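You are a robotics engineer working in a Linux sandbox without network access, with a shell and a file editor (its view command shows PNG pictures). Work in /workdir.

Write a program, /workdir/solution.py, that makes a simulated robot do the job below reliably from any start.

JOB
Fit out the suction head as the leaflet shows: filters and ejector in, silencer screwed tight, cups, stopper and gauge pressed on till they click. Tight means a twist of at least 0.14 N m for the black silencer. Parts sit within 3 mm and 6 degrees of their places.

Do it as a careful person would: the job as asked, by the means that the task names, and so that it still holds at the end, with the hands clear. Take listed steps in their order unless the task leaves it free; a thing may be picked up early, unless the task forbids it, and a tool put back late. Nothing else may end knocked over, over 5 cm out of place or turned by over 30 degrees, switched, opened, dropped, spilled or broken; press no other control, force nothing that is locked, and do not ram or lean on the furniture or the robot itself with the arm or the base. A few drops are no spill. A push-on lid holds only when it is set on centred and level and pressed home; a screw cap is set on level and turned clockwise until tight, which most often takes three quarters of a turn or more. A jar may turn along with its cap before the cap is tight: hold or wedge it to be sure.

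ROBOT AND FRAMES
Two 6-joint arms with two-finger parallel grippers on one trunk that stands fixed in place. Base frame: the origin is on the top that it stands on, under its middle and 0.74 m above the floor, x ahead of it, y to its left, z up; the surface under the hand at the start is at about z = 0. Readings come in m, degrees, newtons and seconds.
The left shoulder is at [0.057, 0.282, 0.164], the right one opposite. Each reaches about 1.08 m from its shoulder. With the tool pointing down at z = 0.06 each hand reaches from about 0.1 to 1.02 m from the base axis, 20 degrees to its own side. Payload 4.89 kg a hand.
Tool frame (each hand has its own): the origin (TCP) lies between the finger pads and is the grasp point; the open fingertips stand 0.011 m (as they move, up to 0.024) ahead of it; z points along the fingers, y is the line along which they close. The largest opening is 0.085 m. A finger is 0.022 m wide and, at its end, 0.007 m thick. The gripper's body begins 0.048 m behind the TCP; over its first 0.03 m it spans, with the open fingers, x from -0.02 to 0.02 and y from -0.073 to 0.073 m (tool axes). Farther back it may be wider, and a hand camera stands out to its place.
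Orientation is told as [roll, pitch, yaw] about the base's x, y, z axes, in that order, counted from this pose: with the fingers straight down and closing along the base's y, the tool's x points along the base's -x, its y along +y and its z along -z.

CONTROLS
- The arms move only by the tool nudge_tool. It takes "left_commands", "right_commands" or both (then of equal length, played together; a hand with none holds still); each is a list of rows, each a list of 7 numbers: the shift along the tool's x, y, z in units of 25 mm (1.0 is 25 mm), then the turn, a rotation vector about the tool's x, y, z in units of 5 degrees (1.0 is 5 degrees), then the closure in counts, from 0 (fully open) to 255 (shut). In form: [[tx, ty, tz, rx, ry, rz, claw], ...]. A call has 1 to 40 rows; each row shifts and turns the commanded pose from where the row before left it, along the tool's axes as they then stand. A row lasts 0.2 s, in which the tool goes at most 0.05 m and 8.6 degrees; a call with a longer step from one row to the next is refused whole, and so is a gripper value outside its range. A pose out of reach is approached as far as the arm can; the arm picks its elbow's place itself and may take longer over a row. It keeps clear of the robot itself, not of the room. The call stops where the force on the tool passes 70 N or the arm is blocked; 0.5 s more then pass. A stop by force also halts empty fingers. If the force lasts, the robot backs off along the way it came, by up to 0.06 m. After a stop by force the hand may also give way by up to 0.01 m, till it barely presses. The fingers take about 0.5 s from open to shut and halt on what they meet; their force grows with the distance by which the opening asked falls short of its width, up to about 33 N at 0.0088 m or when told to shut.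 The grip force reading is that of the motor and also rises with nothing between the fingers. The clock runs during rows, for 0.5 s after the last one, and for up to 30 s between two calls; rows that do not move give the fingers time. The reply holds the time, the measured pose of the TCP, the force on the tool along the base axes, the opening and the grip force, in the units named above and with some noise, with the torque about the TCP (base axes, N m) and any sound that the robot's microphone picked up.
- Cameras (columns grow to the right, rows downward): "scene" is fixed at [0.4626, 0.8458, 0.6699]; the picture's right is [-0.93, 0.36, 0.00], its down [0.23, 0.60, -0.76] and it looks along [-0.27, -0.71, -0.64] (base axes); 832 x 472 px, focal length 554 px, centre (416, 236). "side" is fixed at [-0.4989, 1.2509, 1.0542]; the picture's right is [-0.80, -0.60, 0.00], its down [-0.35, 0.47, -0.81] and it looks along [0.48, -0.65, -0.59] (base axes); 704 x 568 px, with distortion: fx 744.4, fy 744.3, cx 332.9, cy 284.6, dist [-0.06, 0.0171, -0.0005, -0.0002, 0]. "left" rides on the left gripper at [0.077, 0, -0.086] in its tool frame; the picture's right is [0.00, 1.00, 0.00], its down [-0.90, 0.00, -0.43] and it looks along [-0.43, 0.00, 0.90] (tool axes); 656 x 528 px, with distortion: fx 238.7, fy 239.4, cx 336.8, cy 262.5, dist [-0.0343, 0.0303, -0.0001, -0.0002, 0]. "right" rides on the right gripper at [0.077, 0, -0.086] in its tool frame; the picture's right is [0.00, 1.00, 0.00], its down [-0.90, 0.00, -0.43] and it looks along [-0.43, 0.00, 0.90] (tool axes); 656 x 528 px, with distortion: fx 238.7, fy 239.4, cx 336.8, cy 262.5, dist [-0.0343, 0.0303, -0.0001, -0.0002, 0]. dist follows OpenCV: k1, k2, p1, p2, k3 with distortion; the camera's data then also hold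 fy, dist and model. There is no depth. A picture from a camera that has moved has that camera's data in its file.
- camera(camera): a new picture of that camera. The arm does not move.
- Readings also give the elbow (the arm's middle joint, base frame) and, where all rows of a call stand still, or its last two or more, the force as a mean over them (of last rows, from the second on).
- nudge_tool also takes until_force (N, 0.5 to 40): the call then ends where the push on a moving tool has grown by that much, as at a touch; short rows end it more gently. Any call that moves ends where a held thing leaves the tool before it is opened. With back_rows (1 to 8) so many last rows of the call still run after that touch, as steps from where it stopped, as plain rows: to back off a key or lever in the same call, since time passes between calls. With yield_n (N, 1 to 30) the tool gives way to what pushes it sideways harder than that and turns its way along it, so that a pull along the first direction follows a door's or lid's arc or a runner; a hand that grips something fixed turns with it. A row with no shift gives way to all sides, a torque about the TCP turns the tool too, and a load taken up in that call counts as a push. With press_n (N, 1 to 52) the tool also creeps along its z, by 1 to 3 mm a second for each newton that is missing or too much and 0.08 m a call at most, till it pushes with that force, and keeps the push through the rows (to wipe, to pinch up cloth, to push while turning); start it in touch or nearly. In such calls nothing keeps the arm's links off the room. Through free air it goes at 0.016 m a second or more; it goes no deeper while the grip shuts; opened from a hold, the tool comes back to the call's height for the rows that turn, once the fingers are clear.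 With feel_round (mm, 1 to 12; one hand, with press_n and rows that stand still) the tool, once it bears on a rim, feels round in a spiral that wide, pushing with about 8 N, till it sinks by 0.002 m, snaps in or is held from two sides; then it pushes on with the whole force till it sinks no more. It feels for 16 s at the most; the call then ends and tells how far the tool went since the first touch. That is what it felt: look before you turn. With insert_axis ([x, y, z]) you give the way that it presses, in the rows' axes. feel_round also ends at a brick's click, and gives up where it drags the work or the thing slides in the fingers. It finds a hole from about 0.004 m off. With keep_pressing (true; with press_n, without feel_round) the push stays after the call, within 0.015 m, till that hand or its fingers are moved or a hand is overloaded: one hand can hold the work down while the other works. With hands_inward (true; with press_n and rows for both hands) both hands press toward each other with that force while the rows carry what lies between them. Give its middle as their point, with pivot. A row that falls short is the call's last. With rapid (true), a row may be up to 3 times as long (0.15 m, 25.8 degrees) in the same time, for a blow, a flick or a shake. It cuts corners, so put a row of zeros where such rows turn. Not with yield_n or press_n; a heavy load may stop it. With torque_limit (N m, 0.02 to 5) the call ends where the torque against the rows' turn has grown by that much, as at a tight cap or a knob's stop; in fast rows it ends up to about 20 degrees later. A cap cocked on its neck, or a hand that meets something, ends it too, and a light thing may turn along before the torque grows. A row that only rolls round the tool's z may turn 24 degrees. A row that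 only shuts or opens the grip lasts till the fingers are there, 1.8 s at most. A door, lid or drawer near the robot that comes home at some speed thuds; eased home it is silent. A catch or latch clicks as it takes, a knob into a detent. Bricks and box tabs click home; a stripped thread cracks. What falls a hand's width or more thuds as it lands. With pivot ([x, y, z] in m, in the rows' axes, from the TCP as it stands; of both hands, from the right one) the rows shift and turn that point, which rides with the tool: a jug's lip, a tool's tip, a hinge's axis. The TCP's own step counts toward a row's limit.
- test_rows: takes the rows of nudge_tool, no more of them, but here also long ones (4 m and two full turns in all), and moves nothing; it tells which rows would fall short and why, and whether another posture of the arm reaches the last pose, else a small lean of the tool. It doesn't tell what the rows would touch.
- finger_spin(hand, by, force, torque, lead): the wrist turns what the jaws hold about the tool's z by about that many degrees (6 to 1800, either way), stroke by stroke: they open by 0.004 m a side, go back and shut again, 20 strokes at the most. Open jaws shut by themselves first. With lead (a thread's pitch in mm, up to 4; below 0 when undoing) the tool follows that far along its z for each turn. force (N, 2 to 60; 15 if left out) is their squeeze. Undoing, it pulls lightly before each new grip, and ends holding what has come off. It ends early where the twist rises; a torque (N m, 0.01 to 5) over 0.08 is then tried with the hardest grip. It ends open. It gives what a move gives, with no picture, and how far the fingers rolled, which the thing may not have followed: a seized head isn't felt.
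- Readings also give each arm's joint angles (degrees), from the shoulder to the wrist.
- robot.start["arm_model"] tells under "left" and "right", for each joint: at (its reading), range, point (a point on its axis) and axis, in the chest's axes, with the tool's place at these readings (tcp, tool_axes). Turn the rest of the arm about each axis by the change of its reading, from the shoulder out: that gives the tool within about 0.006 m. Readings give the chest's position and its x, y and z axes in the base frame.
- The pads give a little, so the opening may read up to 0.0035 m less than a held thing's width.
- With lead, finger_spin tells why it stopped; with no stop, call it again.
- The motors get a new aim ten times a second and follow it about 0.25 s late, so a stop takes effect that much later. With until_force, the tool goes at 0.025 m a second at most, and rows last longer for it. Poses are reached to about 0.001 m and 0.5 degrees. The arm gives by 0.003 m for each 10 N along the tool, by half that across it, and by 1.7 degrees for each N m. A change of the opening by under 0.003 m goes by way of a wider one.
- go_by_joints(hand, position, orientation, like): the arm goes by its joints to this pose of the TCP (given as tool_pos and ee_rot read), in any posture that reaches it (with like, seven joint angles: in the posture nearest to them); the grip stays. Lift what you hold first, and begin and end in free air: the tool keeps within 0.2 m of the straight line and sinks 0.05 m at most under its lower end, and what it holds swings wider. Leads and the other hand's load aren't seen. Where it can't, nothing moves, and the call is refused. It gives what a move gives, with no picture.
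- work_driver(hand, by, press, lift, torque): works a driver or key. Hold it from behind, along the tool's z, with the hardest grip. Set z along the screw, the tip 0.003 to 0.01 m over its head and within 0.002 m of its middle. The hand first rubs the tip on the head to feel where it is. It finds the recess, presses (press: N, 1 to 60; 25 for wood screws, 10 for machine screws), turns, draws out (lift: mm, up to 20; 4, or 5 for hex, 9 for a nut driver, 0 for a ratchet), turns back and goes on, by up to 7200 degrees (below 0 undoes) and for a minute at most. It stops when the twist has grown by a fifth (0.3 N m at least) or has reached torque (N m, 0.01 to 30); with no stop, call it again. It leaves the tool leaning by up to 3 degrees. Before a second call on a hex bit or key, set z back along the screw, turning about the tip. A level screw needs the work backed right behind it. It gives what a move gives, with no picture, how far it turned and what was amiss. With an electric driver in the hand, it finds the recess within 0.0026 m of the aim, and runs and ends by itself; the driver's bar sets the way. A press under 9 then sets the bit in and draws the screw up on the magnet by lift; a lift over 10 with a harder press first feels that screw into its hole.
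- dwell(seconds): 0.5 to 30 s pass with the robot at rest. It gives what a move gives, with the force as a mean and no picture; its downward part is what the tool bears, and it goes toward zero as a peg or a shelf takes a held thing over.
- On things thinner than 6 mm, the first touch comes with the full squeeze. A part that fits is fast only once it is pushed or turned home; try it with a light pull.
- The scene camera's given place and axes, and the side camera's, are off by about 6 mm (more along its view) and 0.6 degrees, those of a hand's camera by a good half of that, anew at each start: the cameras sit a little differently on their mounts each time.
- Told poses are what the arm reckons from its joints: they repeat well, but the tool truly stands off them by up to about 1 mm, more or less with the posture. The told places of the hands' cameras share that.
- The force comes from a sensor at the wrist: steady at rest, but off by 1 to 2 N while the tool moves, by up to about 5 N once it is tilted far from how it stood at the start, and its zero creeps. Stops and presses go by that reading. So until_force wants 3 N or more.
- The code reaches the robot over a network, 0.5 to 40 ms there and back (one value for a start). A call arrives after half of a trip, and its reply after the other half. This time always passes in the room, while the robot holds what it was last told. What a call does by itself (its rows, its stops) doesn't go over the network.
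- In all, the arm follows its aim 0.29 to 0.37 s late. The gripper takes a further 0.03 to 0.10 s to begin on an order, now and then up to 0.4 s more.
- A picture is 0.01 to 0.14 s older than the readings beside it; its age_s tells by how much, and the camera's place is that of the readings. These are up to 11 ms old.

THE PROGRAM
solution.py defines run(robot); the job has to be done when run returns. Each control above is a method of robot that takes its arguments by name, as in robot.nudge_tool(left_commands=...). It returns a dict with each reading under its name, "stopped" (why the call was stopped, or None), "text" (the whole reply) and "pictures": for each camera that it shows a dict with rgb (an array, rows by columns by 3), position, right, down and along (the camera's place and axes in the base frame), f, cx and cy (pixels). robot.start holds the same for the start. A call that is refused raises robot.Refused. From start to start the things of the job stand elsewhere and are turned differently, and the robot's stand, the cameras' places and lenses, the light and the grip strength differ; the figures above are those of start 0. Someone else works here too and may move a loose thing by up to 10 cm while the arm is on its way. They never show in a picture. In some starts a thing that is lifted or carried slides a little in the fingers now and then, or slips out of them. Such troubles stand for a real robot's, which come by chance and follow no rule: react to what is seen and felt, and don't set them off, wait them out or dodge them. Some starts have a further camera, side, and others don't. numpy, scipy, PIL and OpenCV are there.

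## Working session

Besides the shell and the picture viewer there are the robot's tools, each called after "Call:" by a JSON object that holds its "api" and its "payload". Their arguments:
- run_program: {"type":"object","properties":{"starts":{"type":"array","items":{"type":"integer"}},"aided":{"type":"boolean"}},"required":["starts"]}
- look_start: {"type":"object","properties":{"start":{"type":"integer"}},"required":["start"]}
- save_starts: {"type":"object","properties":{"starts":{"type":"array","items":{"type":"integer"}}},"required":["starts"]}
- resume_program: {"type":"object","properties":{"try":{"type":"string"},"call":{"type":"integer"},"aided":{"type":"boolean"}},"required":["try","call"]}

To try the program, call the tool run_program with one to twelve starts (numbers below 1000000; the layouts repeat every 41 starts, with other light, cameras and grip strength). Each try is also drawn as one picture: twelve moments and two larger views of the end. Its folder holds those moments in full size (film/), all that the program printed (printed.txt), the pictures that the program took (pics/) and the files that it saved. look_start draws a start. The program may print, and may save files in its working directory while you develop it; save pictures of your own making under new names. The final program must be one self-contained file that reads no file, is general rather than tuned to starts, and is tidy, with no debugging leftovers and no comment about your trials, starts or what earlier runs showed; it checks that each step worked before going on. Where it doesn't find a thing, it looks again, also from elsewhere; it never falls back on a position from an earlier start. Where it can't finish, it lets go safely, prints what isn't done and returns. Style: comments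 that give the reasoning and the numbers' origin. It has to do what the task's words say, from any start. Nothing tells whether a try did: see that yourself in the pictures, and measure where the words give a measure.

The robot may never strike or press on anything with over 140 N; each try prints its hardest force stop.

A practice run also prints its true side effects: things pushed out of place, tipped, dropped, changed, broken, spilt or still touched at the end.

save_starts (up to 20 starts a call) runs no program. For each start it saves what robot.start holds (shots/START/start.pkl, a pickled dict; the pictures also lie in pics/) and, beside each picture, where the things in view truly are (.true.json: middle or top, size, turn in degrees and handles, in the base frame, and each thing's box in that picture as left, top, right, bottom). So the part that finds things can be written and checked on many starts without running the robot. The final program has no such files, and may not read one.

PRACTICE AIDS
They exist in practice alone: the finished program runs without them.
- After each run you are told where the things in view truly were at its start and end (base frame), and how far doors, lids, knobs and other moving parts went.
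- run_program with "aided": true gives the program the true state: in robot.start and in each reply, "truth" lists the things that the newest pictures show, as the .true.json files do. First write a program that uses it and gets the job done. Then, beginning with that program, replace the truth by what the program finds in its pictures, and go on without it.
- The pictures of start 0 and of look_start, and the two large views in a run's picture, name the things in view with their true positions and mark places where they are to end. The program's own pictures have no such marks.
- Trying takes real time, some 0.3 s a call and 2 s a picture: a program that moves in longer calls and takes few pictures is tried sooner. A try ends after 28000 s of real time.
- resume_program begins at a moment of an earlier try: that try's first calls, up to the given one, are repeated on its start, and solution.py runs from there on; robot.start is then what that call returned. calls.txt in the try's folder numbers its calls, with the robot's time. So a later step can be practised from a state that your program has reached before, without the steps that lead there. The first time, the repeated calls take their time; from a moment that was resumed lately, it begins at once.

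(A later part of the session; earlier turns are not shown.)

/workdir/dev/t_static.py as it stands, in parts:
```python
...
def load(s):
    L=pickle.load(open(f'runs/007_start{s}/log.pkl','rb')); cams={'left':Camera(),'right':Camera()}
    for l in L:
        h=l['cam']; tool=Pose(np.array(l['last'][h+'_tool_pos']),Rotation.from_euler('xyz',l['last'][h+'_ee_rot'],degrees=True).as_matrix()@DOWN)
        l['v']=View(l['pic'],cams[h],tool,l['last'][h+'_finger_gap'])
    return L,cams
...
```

```bash
cd /workdir; cat dev/kin0.py; echo ------; cat dev/lib0.py; echo ------; cat dev/lib1.py; echo -----; cat dev/t_static.py; echo ------; cat dev/t_parts.py
```

```text
UP=np.array([0,0,1.])
SIGN={'left':-1,'right':1}
def fk(q,h):
    q=np.radians(q); er=np.array([np.cos(q[0]),np.sin(q[0]),0]); et=np.cross(UP,er)
    lean=lambda a:np.sin(a)*er+np.cos(a)*UP
    ph=q[1]+q[2]-q[3]; u=lean(ph+np.pi/2); d=-lean(ph)
    W=np.array([0.06,-0.42,.164])+.425*lean(q[1])+.392*lean(q[1]+q[2])+.134*et+.1*u
    a=np.sin(q[4])*d+np.cos(q[4])*et
    x=-u*np.cos(q[5])-np.cross(a,u)*np.sin(q[5])
    M=np.diag([1,SIGN[h],1.]); return M@(W+.242*a), M@np.c_[x,np.cross(a,x),a]@M
def ik(p,R,h):
    M=np.diag([1,SIGN[h],1.]); p=M@p; R=M@R@M; a=R[:,2]; x=R[:,0]
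    W=p-.242*a-[0.06,-0.42,.164]; r=np.hypot(W[0],W[1])
    if r<0.135: return None
    q1=np.arctan2(W[1],W[0])-np.arcsin(.134/r); er=np.array([np.cos(q1),np.sin(q1),0]); et=np.cross(UP,er)
    u=np.cross(a,et); u/=np.linalg.norm(u); P=W-.1*u; rho=P@er
    c=(rho**2+P[2]**2-.425**2-.392**2)/(2*.425*.392)
    if abs(c)>1: return None
    q3=np.arccos(c); q2=np.arctan2(rho,P[2])-np.arctan2(.392*np.sin(q3),.425+.392*c)
    return np.degrees([q1,q2,q3,q2+q3-np.arctan2(-u[2],u@er),np.arccos(a@et),np.arctan2(-x@np.cross(a,u),-x@u)])
LO=np.array([-170,-95,2,-66,-170,-175]); HI=np.array([170,112,164,273,170,175])
def jrows(b,h,p,R):
    p0,R0=b.cmd[h]; q0=ik(p0,R0,h); q1=ik(np.array(p,float),R,h)
    if q1 is None or (q1<LO+2).any() or (q1>HI-2).any(): return None
    for n in range(1,200):
        P=[fk(q0+(q1-q0)*t,h) for t in np.linspace(0,1,n+1)]
        rows=[b.rows(*A,*B_,b.claw[h],n=1)[0] for A,B_ in zip(P,P[1:])]
        if max(np.linalg.norm(r[:3]) for r in rows)<1.9 and max(np.linalg.norm(r[3:6]) for r in rows)<1.68: return rows
def jgo(b,h,p,R):
    rows=jrows(b,h,p,R)
    if rows is None: print('no ik',h,p); return False
    b.cmd[h]=(np.array(p,float),R)
    while rows:
        r=b.call('nudge_tool',**{h+'_commands':rows[:40]}); rows=rows[40:]
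        if r['stopped'] or any('out of reach' in x for x in r): b.sync(h); b.brief(h,'SHORT',r); return False
    return True
------
import numpy as np, cv2, time, pickle
from scipy.spatial.transform import Rotation as Rot
DOWN=np.diag([-1.,1.,-1.])
def rpy(r,p,y): return Rot.from_euler('xyz',[r,p,y],degrees=True).as_matrix()@DOWN
def to_rpy(R): return Rot.from_matrix(R@DOWN).as_euler('xyz',degrees=True)
class B:
    def __init__(s,robot):
        s.r=robot; s.last=robot.start; s.claw={'left':0,'right':0}; s.log=[]
    def pose(s,h): return np.array(s.last[h+'_tool_pos']),rpy(*s.last[h+'_ee_rot'])
    def call(s,name,show=False,**k):
        r=getattr(s.r,name)(**k)
        if 'left_tool_pos' in r: s.last=r
        if show: print('>>',name,{a:b for a,b in k.items() if 'commands' not in a},'\n',r['text'],list(r.get('pictures',{})))
        return r
    def rows(s,p0,R0,p1,R1,claw,step=0.045,turn=8,n=None):
        rv=Rot.from_matrix(R0.T@R1).as_rotvec()
        if n is None: n=int(max(1,np.ceil(np.linalg.norm(p1-p0)/step),np.ceil(np.degrees(np.linalg.norm(rv))/turn)))
        out=[];R=R0
        for i in range(n):
            out.append([*(R.T@(p1-p0)/n/0.025),*(np.degrees(rv)/n/5),claw]); R=R@Rot.from_rotvec(rv/n).as_matrix()
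        return [[float(x) for x in r] for r in out]
    def go(s,h,p,R=None,claw=None,step=0.045,turn=8,show=False,still=0,**k):
        p0,R0=s.pose(h)
        if R is None: R=R0
        if claw is not None: s.claw[h]=claw
        rows=s.rows(p0,R0,np.array(p,float),R,s.claw[h],step,turn)+[[0,0,0,0,0,0,s.claw[h]]]*still
        while rows:
            r=s.call('nudge_tool',show=show,**{h+'_commands':rows[:40]},**k); rows=rows[40:]
            if r['stopped']: break
        s.brief(h,'go %s'%np.round(p,4),r); return r
    def grip(s,h,claw,n=1,show=False):
        s.claw[h]=claw
        r=s.call('nudge_tool',show=show,**{h+'_commands':[[0,0,0,0,0,0,claw]]*n}); s.brief(h,'grip %s'%claw,r); return r
    def brief(s,h,tag,r):
        extra={k:v for k,v in r.items() if not(k.startswith('left_') or k.startswith('right_') or k.startswith('chest') or k in('text','pictures','t','stopped','truth','stops so far') or k==r['stopped'])}
        print(f"{r['t']:.1f} {h[0]} {tag} -> {r[h+'_tool_pos']} {r[h+'_ee_rot']} F{r[h+'_wrist_force']} T{r[h+'_torque']} gap {r[h+'_finger_gap']} gf {r[h+'_grip_force']}",r.get(h+'_mean force',''),r['stopped'] or '',{k:v for k,v in extra.items() if 'allow a turn' not in k and not k.startswith('stopped')} or '')
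    def pic(s,c,tag=''):
        r=s.call('camera',camera=c); p=r['pictures'][c]
        s.log.append(dict(tag=tag,cam=c,pic=p,last={k:v for k,v in s.last.items() if k!='pictures'},truth=r.get('truth')))
        return p
    def save(s): pickle.dump(s.log,open('log.pkl','wb'))
CAMP=np.array([0.077,0,-0.086]); CAMR=np.array([[0,1,0],[-0.903,0,-0.43],[-0.43,0,0.903]]).T
def cam_pose(target,az,el,dist):
    "tool pose whose camera looks at target from azimuth az (direction of view), el below level, camera under the tool"
    az,el=np.radians([az,el]); al=np.array([np.cos(az)*np.cos(el),np.sin(az)*np.cos(el),-np.sin(el)])
    right=np.array([-np.sin(az),np.cos(az),0]); down=np.cross(al,right)
    R=np.c_[right,down,al]@CAMR.T; u,_,v=np.linalg.svd(R); R=u@v
    return np.array(target)-al*dist-R@CAMP,R
------
class C(B):
    def __init__(s,robot):
        super().__init__(robot); s.cmd={h:s.pose(h) for h in('left','right')}
        for h in s.cmd:
            if s.last[h+'_grip_force']>10: s.claw[h]=255
            else: s.claw[h]=float(np.clip((0.085-s.last[h+'_finger_gap'])/0.085*255,0,255))
    def go(s,h,p,R=None,claw=None,step=0.045,turn=8,show=False,still=0,**k):
        p0,R0=s.cmd[h]
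        if R is None: R=R0
        if claw is not None: s.claw[h]=claw
        p=np.array(p,float)
        rows=s.rows(p0,R0,p,R,s.claw[h],step,turn)+[[0,0,0,0,0,0,s.claw[h]]]*still
        s.cmd[h]=(p,R)
        while rows:
            r=s.call('nudge_tool',show=show,**{h+'_commands':rows[:40]},**k); rows=rows[40:]
            if r['stopped'] or any('out of reach' in x for x in r): s.cmd[h]=s.pose(h); break
        s.brief(h,'go %s'%np.round(p,4),r); return r
    def up(s,h,z,**k): return s.go(h,[*s.cmd[h][0][:2],z],**k)
    def sync(s,h): s.cmd[h]=s.pose(h)
    def press(s,h,n,rows=5,**k):
        r=s.call('nudge_tool',**{h+'_commands':[[0,0,0,0,0,0,s.claw[h]]]*rows},press_n=n,**k); s.brief(h,f'press {n} {k}',r); s.sync(h); return r
-----
import sys,pickle,time
exec(open('src/a_model.py').read()+open('src/b_vision.py').read())
DOWN=np.diag([-1.,1.,-1.])
def load(s):
    L=pickle.load(open(f'runs/007_start{s}/log.pkl','rb')); cams={'left':Camera(),'right':Camera()}
    for l in L:
        h=l['cam']; tool=Pose(np.array(l['last'][h+'_tool_pos']),Rotation.from_euler('xyz',l['last'][h+'_ee_rot'],degrees=True).as_matrix()@DOWN)
        l['v']=View(l['pic'],cams[h],tool,l['last'][h+'_finger_gap'])
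    return L,cams
def draw(im,v,solids,col):
    for s in solids:
        half=s.half[[0,0,1]] if s.is_round else s.half
        if s.is_round: lines=[s.pose.to_world(ring(half[0],17,half[2]))]
        else:
            C=grid([-1,1],[-1,1],[-1,1]); lines=[s.pose.to_world((a+(b-a)*np.linspace(0,1,30)[:,None])*half) for a in C for b in C if (a!=b).sum()==1 and (b>=a).all()]
        for P in lines:
            P=P[P[:,2]>-0.003]
            if len(P)>1: cv2.polylines(im,[np.clip(v.project(P)*16,-30000,30000).astype(np.int32)],False,col,1,cv2.LINE_AA,4)
if __name__=='__main__':
  rows=[]
  for s in (3,4,9,11,12,15):
    L,cams=load(s); sv=[l['v'] for l in L if l['tag']=='survey']; t=time.time()
    head=find_head(sv); print(s,'head',np.round(head.p*1000,1),round(time.time()-t,1))
    for h in cams:
        hd=calibrate(cams[h],[l['v'] for l in L if l['tag']=='calib' and l['cam']==h],head)
        print('  ',h,np.round(hd.p*1000,1),np.round(np.degrees(hd.R[1,0]),2),np.round(cams[h].offset[:3]*1000,1),np.round(np.degrees(cams[h].offset[3:]),2),round(time.time()-t,1))
    for l in L: l['v'].aim()
    lf,sc=find_leaflet(sv,hd); print('   leaflet',np.round((lf.p-hd.p)*1000),np.round(np.degrees(lf.R[1,0]),1),round(sc,2),round(time.time()-t,1))
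    scr=leaflet_solids(lf)+TRUNK+head_solids(hd)[:3]
    bs=find_bin(sv,scr); bn=bs[0].pose; print('   bin',np.round((bn.p-hd.p)*1000),np.round(np.degrees(bn.R[1,0]),1),round(time.time()-t,1))
    tr=find_trays(sv,scr+bs); print('   trays',len(tr),round(time.time()-t,1))
    pickle.dump(dict(off={h:cams[h].offset for h in cams},head=tuple(hd),screens=[(x.pose.p,x.pose.R,x.half,x.is_round) for x in scr+bs]),open(f'/tmp/static{s}.pkl','wb'))
    ims=[]
    for i in (2,4,6):
        im=L[i]['pic']['rgb'][:400,:,::-1].copy(); draw(im,L[i]['v'],leaflet_solids(lf)+bs+tr+head_solids(hd),(0,255,255)); ims.append(im)
    rows.append(np.hstack(ims))
  cv2.imwrite('pics/a.png',np.vstack(rows[:3])); cv2.imwrite('pics/b.png',np.vstack(rows[3:]))
------
import sys; args=sys.argv[1:]
exec(open('dev/t_static.py').read().split("if __name__")[0])
NAME={'white filter':FILTER,'small suction cup':SMALL_CUP,'large suction cup':LARGE_CUP,'green ejector cartridge':EJECTOR,'black silencer':SILENCER,'red stopper':STOPPER,'vacuum gauge':GAUGE}
def report(parts,T,only=None):
    out=[]; used=set()
    for t in T:
        c=[(np.linalg.norm(p.centre-t['centre']),i) for i,(p,f) in enumerate(parts) if p.kind is NAME[t['name']]]
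        if not c or min(c)[0]>0.02: out.append(f"MISSED {t['name']} {t['centre']} T{t['tilt']}"); continue
        i=min(c)[1]; used.add(i); p,f=parts[i]; e=(p.centre-t['centre'])*1000
        out.append(f"{p.kind.name[:5]} {e[0]:.1f},{e[1]:.1f},{e[2]:.1f} f{f:.2f}"+(f" T{angle(p.axis,UP):.0f}/{t['tilt']} h{np.degrees(np.arctan2(p.axis[1],p.axis[0])):.0f}" if t['tilt'] or p.axis[2]<1 else ''))
    out+=[f"FALSE {p.kind.name} {np.round(p.centre,3)} T{angle(p.axis,UP):.0f} f{f:.2f}" for i,(p,f) in enumerate(parts) if i not in used]
    return '; '.join(out)
if __name__=='__main__':
  for s in (3,4,9,11,12,15):
    L,cams=load(s); D=pickle.load(open(f'/tmp/static{s}.pkl','rb')); scr=[Solid(Pose(a,b),c,d) for a,b,c,d in D['screens']]
    for h in cams: cams[h].offset=D['off'][h]
    for l in L: l['v'].aim()
    T=list({(t['name'],tuple(t['centre'])):t for l in L for t in l['truth'] if t['name'] in NAME}.values())
    t0=time.time()
    if 'survey' in args:
        parts=find_parts([l['v'] for l in L if l['tag'] in('survey','calib')],scr,(0.03,-0.68),(0.66,0.68))
        print(s,round(time.time()-t0,1),report(parts,T))
    if 'near' in args:
        o=[]
        for i,l in enumerate(L):
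            if l['tag'][:4]=='nadi':
                X0=np.array(eval(l['tag'][5:].replace('np.float64',''))); t=[t for t in T if np.allclose(t['centre'],X0)][0]
                o.append(report([identify(NAME[t['name']],[l['v'],L[i+1]['v']],X0+[0.003,-0.002,0])],[t]))
        print(s,round(time.time()-t0,1),'; '.join(o))
```

View /workdir/start0/pics/000_scene.png

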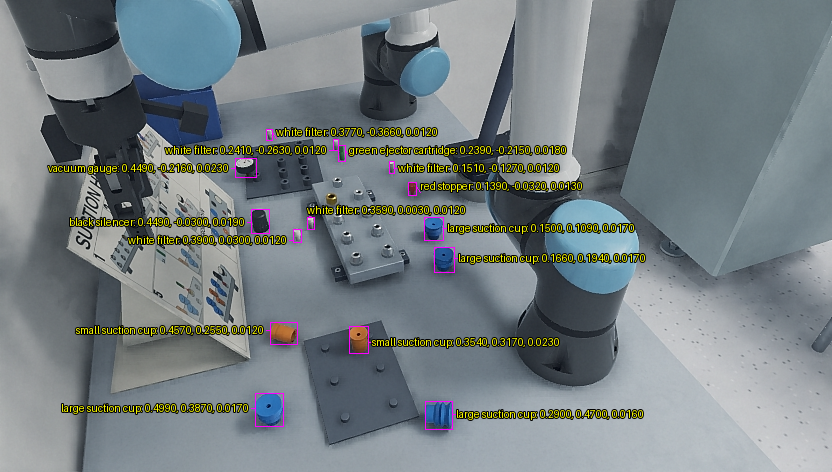

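```bash
cd /workdir; cat dev/e5.py; echo ------; cat dev/e4.py | head -120; ls pics shots shots/3 shots/3/pics
```

```text
def run(robot):
    b=C(robot); T={}
    def pic(h,tag):
        b.call('dwell',seconds=0.5)
        p=b.pic(h,tag)
        for t in b.log[-1]['truth']: T[t['name'],tuple(t['centre'])]=t
        return p
    for h in('left','right'):
        p=b.pose(h)[0]; b.go(h,[p[0]-0.1,p[1],0.36]); jgo(b,h,[0.40,-0.46*SIGN[h],0.28],rpy(0,0,0))
    brass=[]
    for h in('left','right'):
        s=-SIGN[h]
        for p,pit in [((0.40,0.46,0.28),0),((0.36,0.50,0.24),25),((0.42,0.15,0.26),0),((0.25,0.12,0.26),0)]:
            jgo(b,h,[p[0],p[1]*s,p[2]],rpy(0,pit,0)); P=pic(h,'survey')
            i=P['rgb'].astype(float)+5; m=((np.log(i[...,1]/i[...,2])>0.5)&(abs(np.log(i[...,0]/i[...,1])-0.17)<0.13)).astype(np.uint8); m[290:]=0
            n,lab,st,ce=cv2.connectedComponentsWithStats(m)
            for k in range(1,n):
                d=P['right']*(ce[k][0]-P['cx'])/P['f']+P['down']*(ce[k][1]-P['cy'])/P['f']+P['along']
                X=P['position']+d*(0.046-P['position'][2])/d[2]
                if 0.15<X[0]<0.4 and abs(X[1])<0.3: brass.append((st[k,4],X[0],X[1]))
        jgo(b,h,[0.40,0.46*s,0.28],rpy(0,0,0))
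    c=np.array(max(brass)[1:])+[-0.028,0.058]; print('head',c)
    for h in('left','right'):
        s=-SIGN[h]
        for yaw in (0,90,-90):
            d=np.array([np.cos(np.radians(yaw)),np.sin(np.radians(yaw))])
            jgo(b,h,[*(c+0.05*d),0.13],rpy(0,0,yaw)); pic(h,'calib')
        b.up(h,0.2)
        todo=[t for t in T.values() if t['centre'][1]*s>0 and t['size'][0]<0.05]
        seen=set()
        for t in sorted(todo,key=lambda t:-t['tilt']):
            key=(t['name'],t['tilt']>3,t['foot_top_z'][0]>0.003)
            if key in seen: continue
            X=np.array(t['centre']); X[2]=t['foot_top_z'][1]
            rad=np.hypot(X[0]-0.06,X[1]-0.42*s)
            if rad<0.27 or X[0]>0.46 or np.hypot(*X[:2])<0.17: continue
            seen.add(key)
            if not jgo(b,h,[X[0],X[1],0.16],rpy(0,0,0)): continue
            b.go(h,[X[0]+0.06,X[1],0.11+(X[0]>0.38)*0.02]); pic(h,'nadir %s'%list(t['centre']))
            b.go(h,[X[0],X[1],0.085]); pic(h,'near %s'%list(t['centre'])); b.up(h,0.16)
        b.up(h,0.26); jgo(b,h,[0.40,0.46*s,0.28],rpy(0,0,0))
    b.save()
------
def run(robot):
    b=C(robot); h='right'
    b.go('left',[0.45,0.45,0.30],rpy(0,0,0))
    def pick(xy,ztip,pre,claw,ext,yaw=0):
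        b.up(h,0.15); R=rpy(0,0,yaw)
        b.go(h,[*xy,0.15],R,claw=pre); b.go(h,[*xy,ztip+ext+0.015],R); b.pic(h,'pre')
        b.go(h,[*xy,ztip+ext],R,step=0.01,until_force=5); b.grip(h,claw); b.go(h,[*xy,0.15],R); b.pic(h,'held')
    def put(xy,z0,z1,n,op,feel=3,yaw=0):
        R=rpy(0,0,yaw)
        b.go(h,[*xy,0.15],R); b.go(h,[*xy,z0],R)
        r=b.go(h,[*xy,z1],R,step=0.003,until_force=4); b.pic(h,'touch')
        if feel: b.press(h,n,feel_round=feel)
        else: b.press(h,n,rows=10)
        b.pic(h,'in')
        if op is not None:
            b.grip(h,op); b.up(h,0.15); b.sync(h); b.pic(h,'done')
    pick([0.377,-0.366],0.017,170,255,0.024); put([0.257+0.003,0.0453],0.097,0.078,10,180)
    pick([0.241,-0.263],0.017,170,255,0.024); put([0.257,0.1044+0.002],0.097,0.078,10,180)
    pick([0.151,-0.127],0.017,170,255,0.024); put([0.257-0.0018,0.164],0.097,0.078,10,180)
    pick([0.239,-0.215],0.026,170,255,0.024); put([0.3115,-0.012+0.0025],0.105,0.083,10,180)
    pick([0.449,-0.03],0.018,100,255,0.023); put([0.3115,-0.012],0.105,0.07,6,None,feel=0)
    for i in range(3):
        r=b.call('finger_spin',hand=h,by=720,force=20,torque=0.2,lead=1.5); b.brief(h,'spin',r); b.sync(h); b.pic(h,'spun')
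        print(r['text'][-500:])
    b.claw[h]=100; b.up(h,0.15); b.sync(h)
    pick([0.139,-0.032],0.017,160,255,0.024); put([0.257+0.0025,-0.0125],0.10,0.07,20,160,yaw=90)
    pick([0.449,-0.216],0.026,70,255,0.021); put([0.2847,-0.069+0.0025],0.10,0.07,20,70,yaw=90)
    pick([0.15,0.109],0.015,80,255,0.022); put([0.257+0.003,0.0453],0.105,0.07,20,100)
    b.go(h,[0.32,0,0.16],rpy(0,0,0),claw=0); b.pic(h,'all')
    b.save()
pics:
a.png
b.png

shots:
0
1
10
11
12
13
14
15
16
17
18
19
2
20
21
22
23
24
25
26
27
28
29
3
30
4
5
6
7
8
9

shots/3:
pics
start.pkl

shots/3/pics:
000_left.json
000_left.png
000_left.true.json
000_right.json
000_right.png
000_right.true.json
000_scene.json
000_scene.png
000_scene.true.json
000_side.json
000_side.png
000_side.true.json
```

```bash
cd /workdir; export OMP_NUM_THREADS=1; ls /tmp/static*.pkl; python - <<'E'
import pickle,cv2,numpy as np
L=pickle.load(open('runs/007_start4/log.pkl','rb'))
print([l['tag'][:8]+l['cam'][0] for l in L])
ims=[L[i]['pic']['rgb'][...,::-1] for i in (0,1,2,3,8,9)]
cv2.imwrite('pics/a.png',np.vstack([np.hstack(ims[:3]),np.hstack(ims[3:])]))
print(L[0]['truth'][:3])
E
ls runs/006_start0 runs/005_start0; cat runs/005_start0/calls.txt | head -20
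```

```text
/tmp/static11.pkl
/tmp/static12.pkl
/tmp/static15.pkl
/tmp/static3.pkl
/tmp/static4.pkl
/tmp/static9.pkl
['surveyl', 'surveyl', 'surveyl', 'surveyl', 'surveyr', 'surveyr', 'surveyr', 'surveyr', 'calibl', 'calibl', 'calibl', 'nadir [0l', 'near [0.l', 'nadir [0l', 'near [0.l', 'nadir [0l', 'near [0.l', 'nadir [0l', 'near [0.l', 'calibr', 'calibr', 'calibr', 'nadir [0r', 'near [0.r', 'nadir [0r', 'near [0.r', 'nadir [0r', 'near [0.r', 'nadir [0r', 'near [0.r', 'nadir [0r', 'near [0.r', 'nadir [0r', 'near [0.r']
[{'name': 'white filter', 'centre': [0.403, 0.078, 0.012], 'size': [0.012, 0.012, 0.024], 'yaw': 131.0, 'tilt': 0, 'foot_top_z': [0.0, 0.025]}, {'name': 'white filter', 'centre': [0.382, -0.338, 0.012], 'size': [0.012, 0.012, 0.024], 'yaw': 60.0, 'tilt': 0, 'foot_top_z': [0.0, 0.025]}, {'name': 'white filter', 'centre': [0.281, -0.114, 0.018], 'size': [0.012, 0.012, 0.024], 'yaw': 1.0, 'tilt': 0, 'foot_top_z': [0.006, 0.031]}]
runs/005_start0:
calls.txt
film
film.png
log.pkl
pics
printed.txt
solution.py

runs/006_start0:
calls.txt
film
film.png
log.pkl
pics
printed.txt
solution.py
1 1.7 s nudge_tool
2 4.1 s nudge_tool
3 4.9 s nudge_tool
4 6.3 s nudge_tool
5 7.1 s nudge_tool
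6 8.0 s nudge_tool
7 8.8 s nudge_tool
8 9.6 s nudge_tool
9 10.4 s nudge_tool
10 11.2 s nudge_tool
11 12.0 s nudge_tool
12 12.9 s nudge_tool
13 13.7 s nudge_tool
14 14.5 s nudge_tool
15 15.3 s nudge_tool
16 16.1 s nudge_tool
17 16.9 s nudge_tool
18 17.8 s nudge_tool
19 18.6 s nudge_tool
20 19.4 s nudge_tool
```

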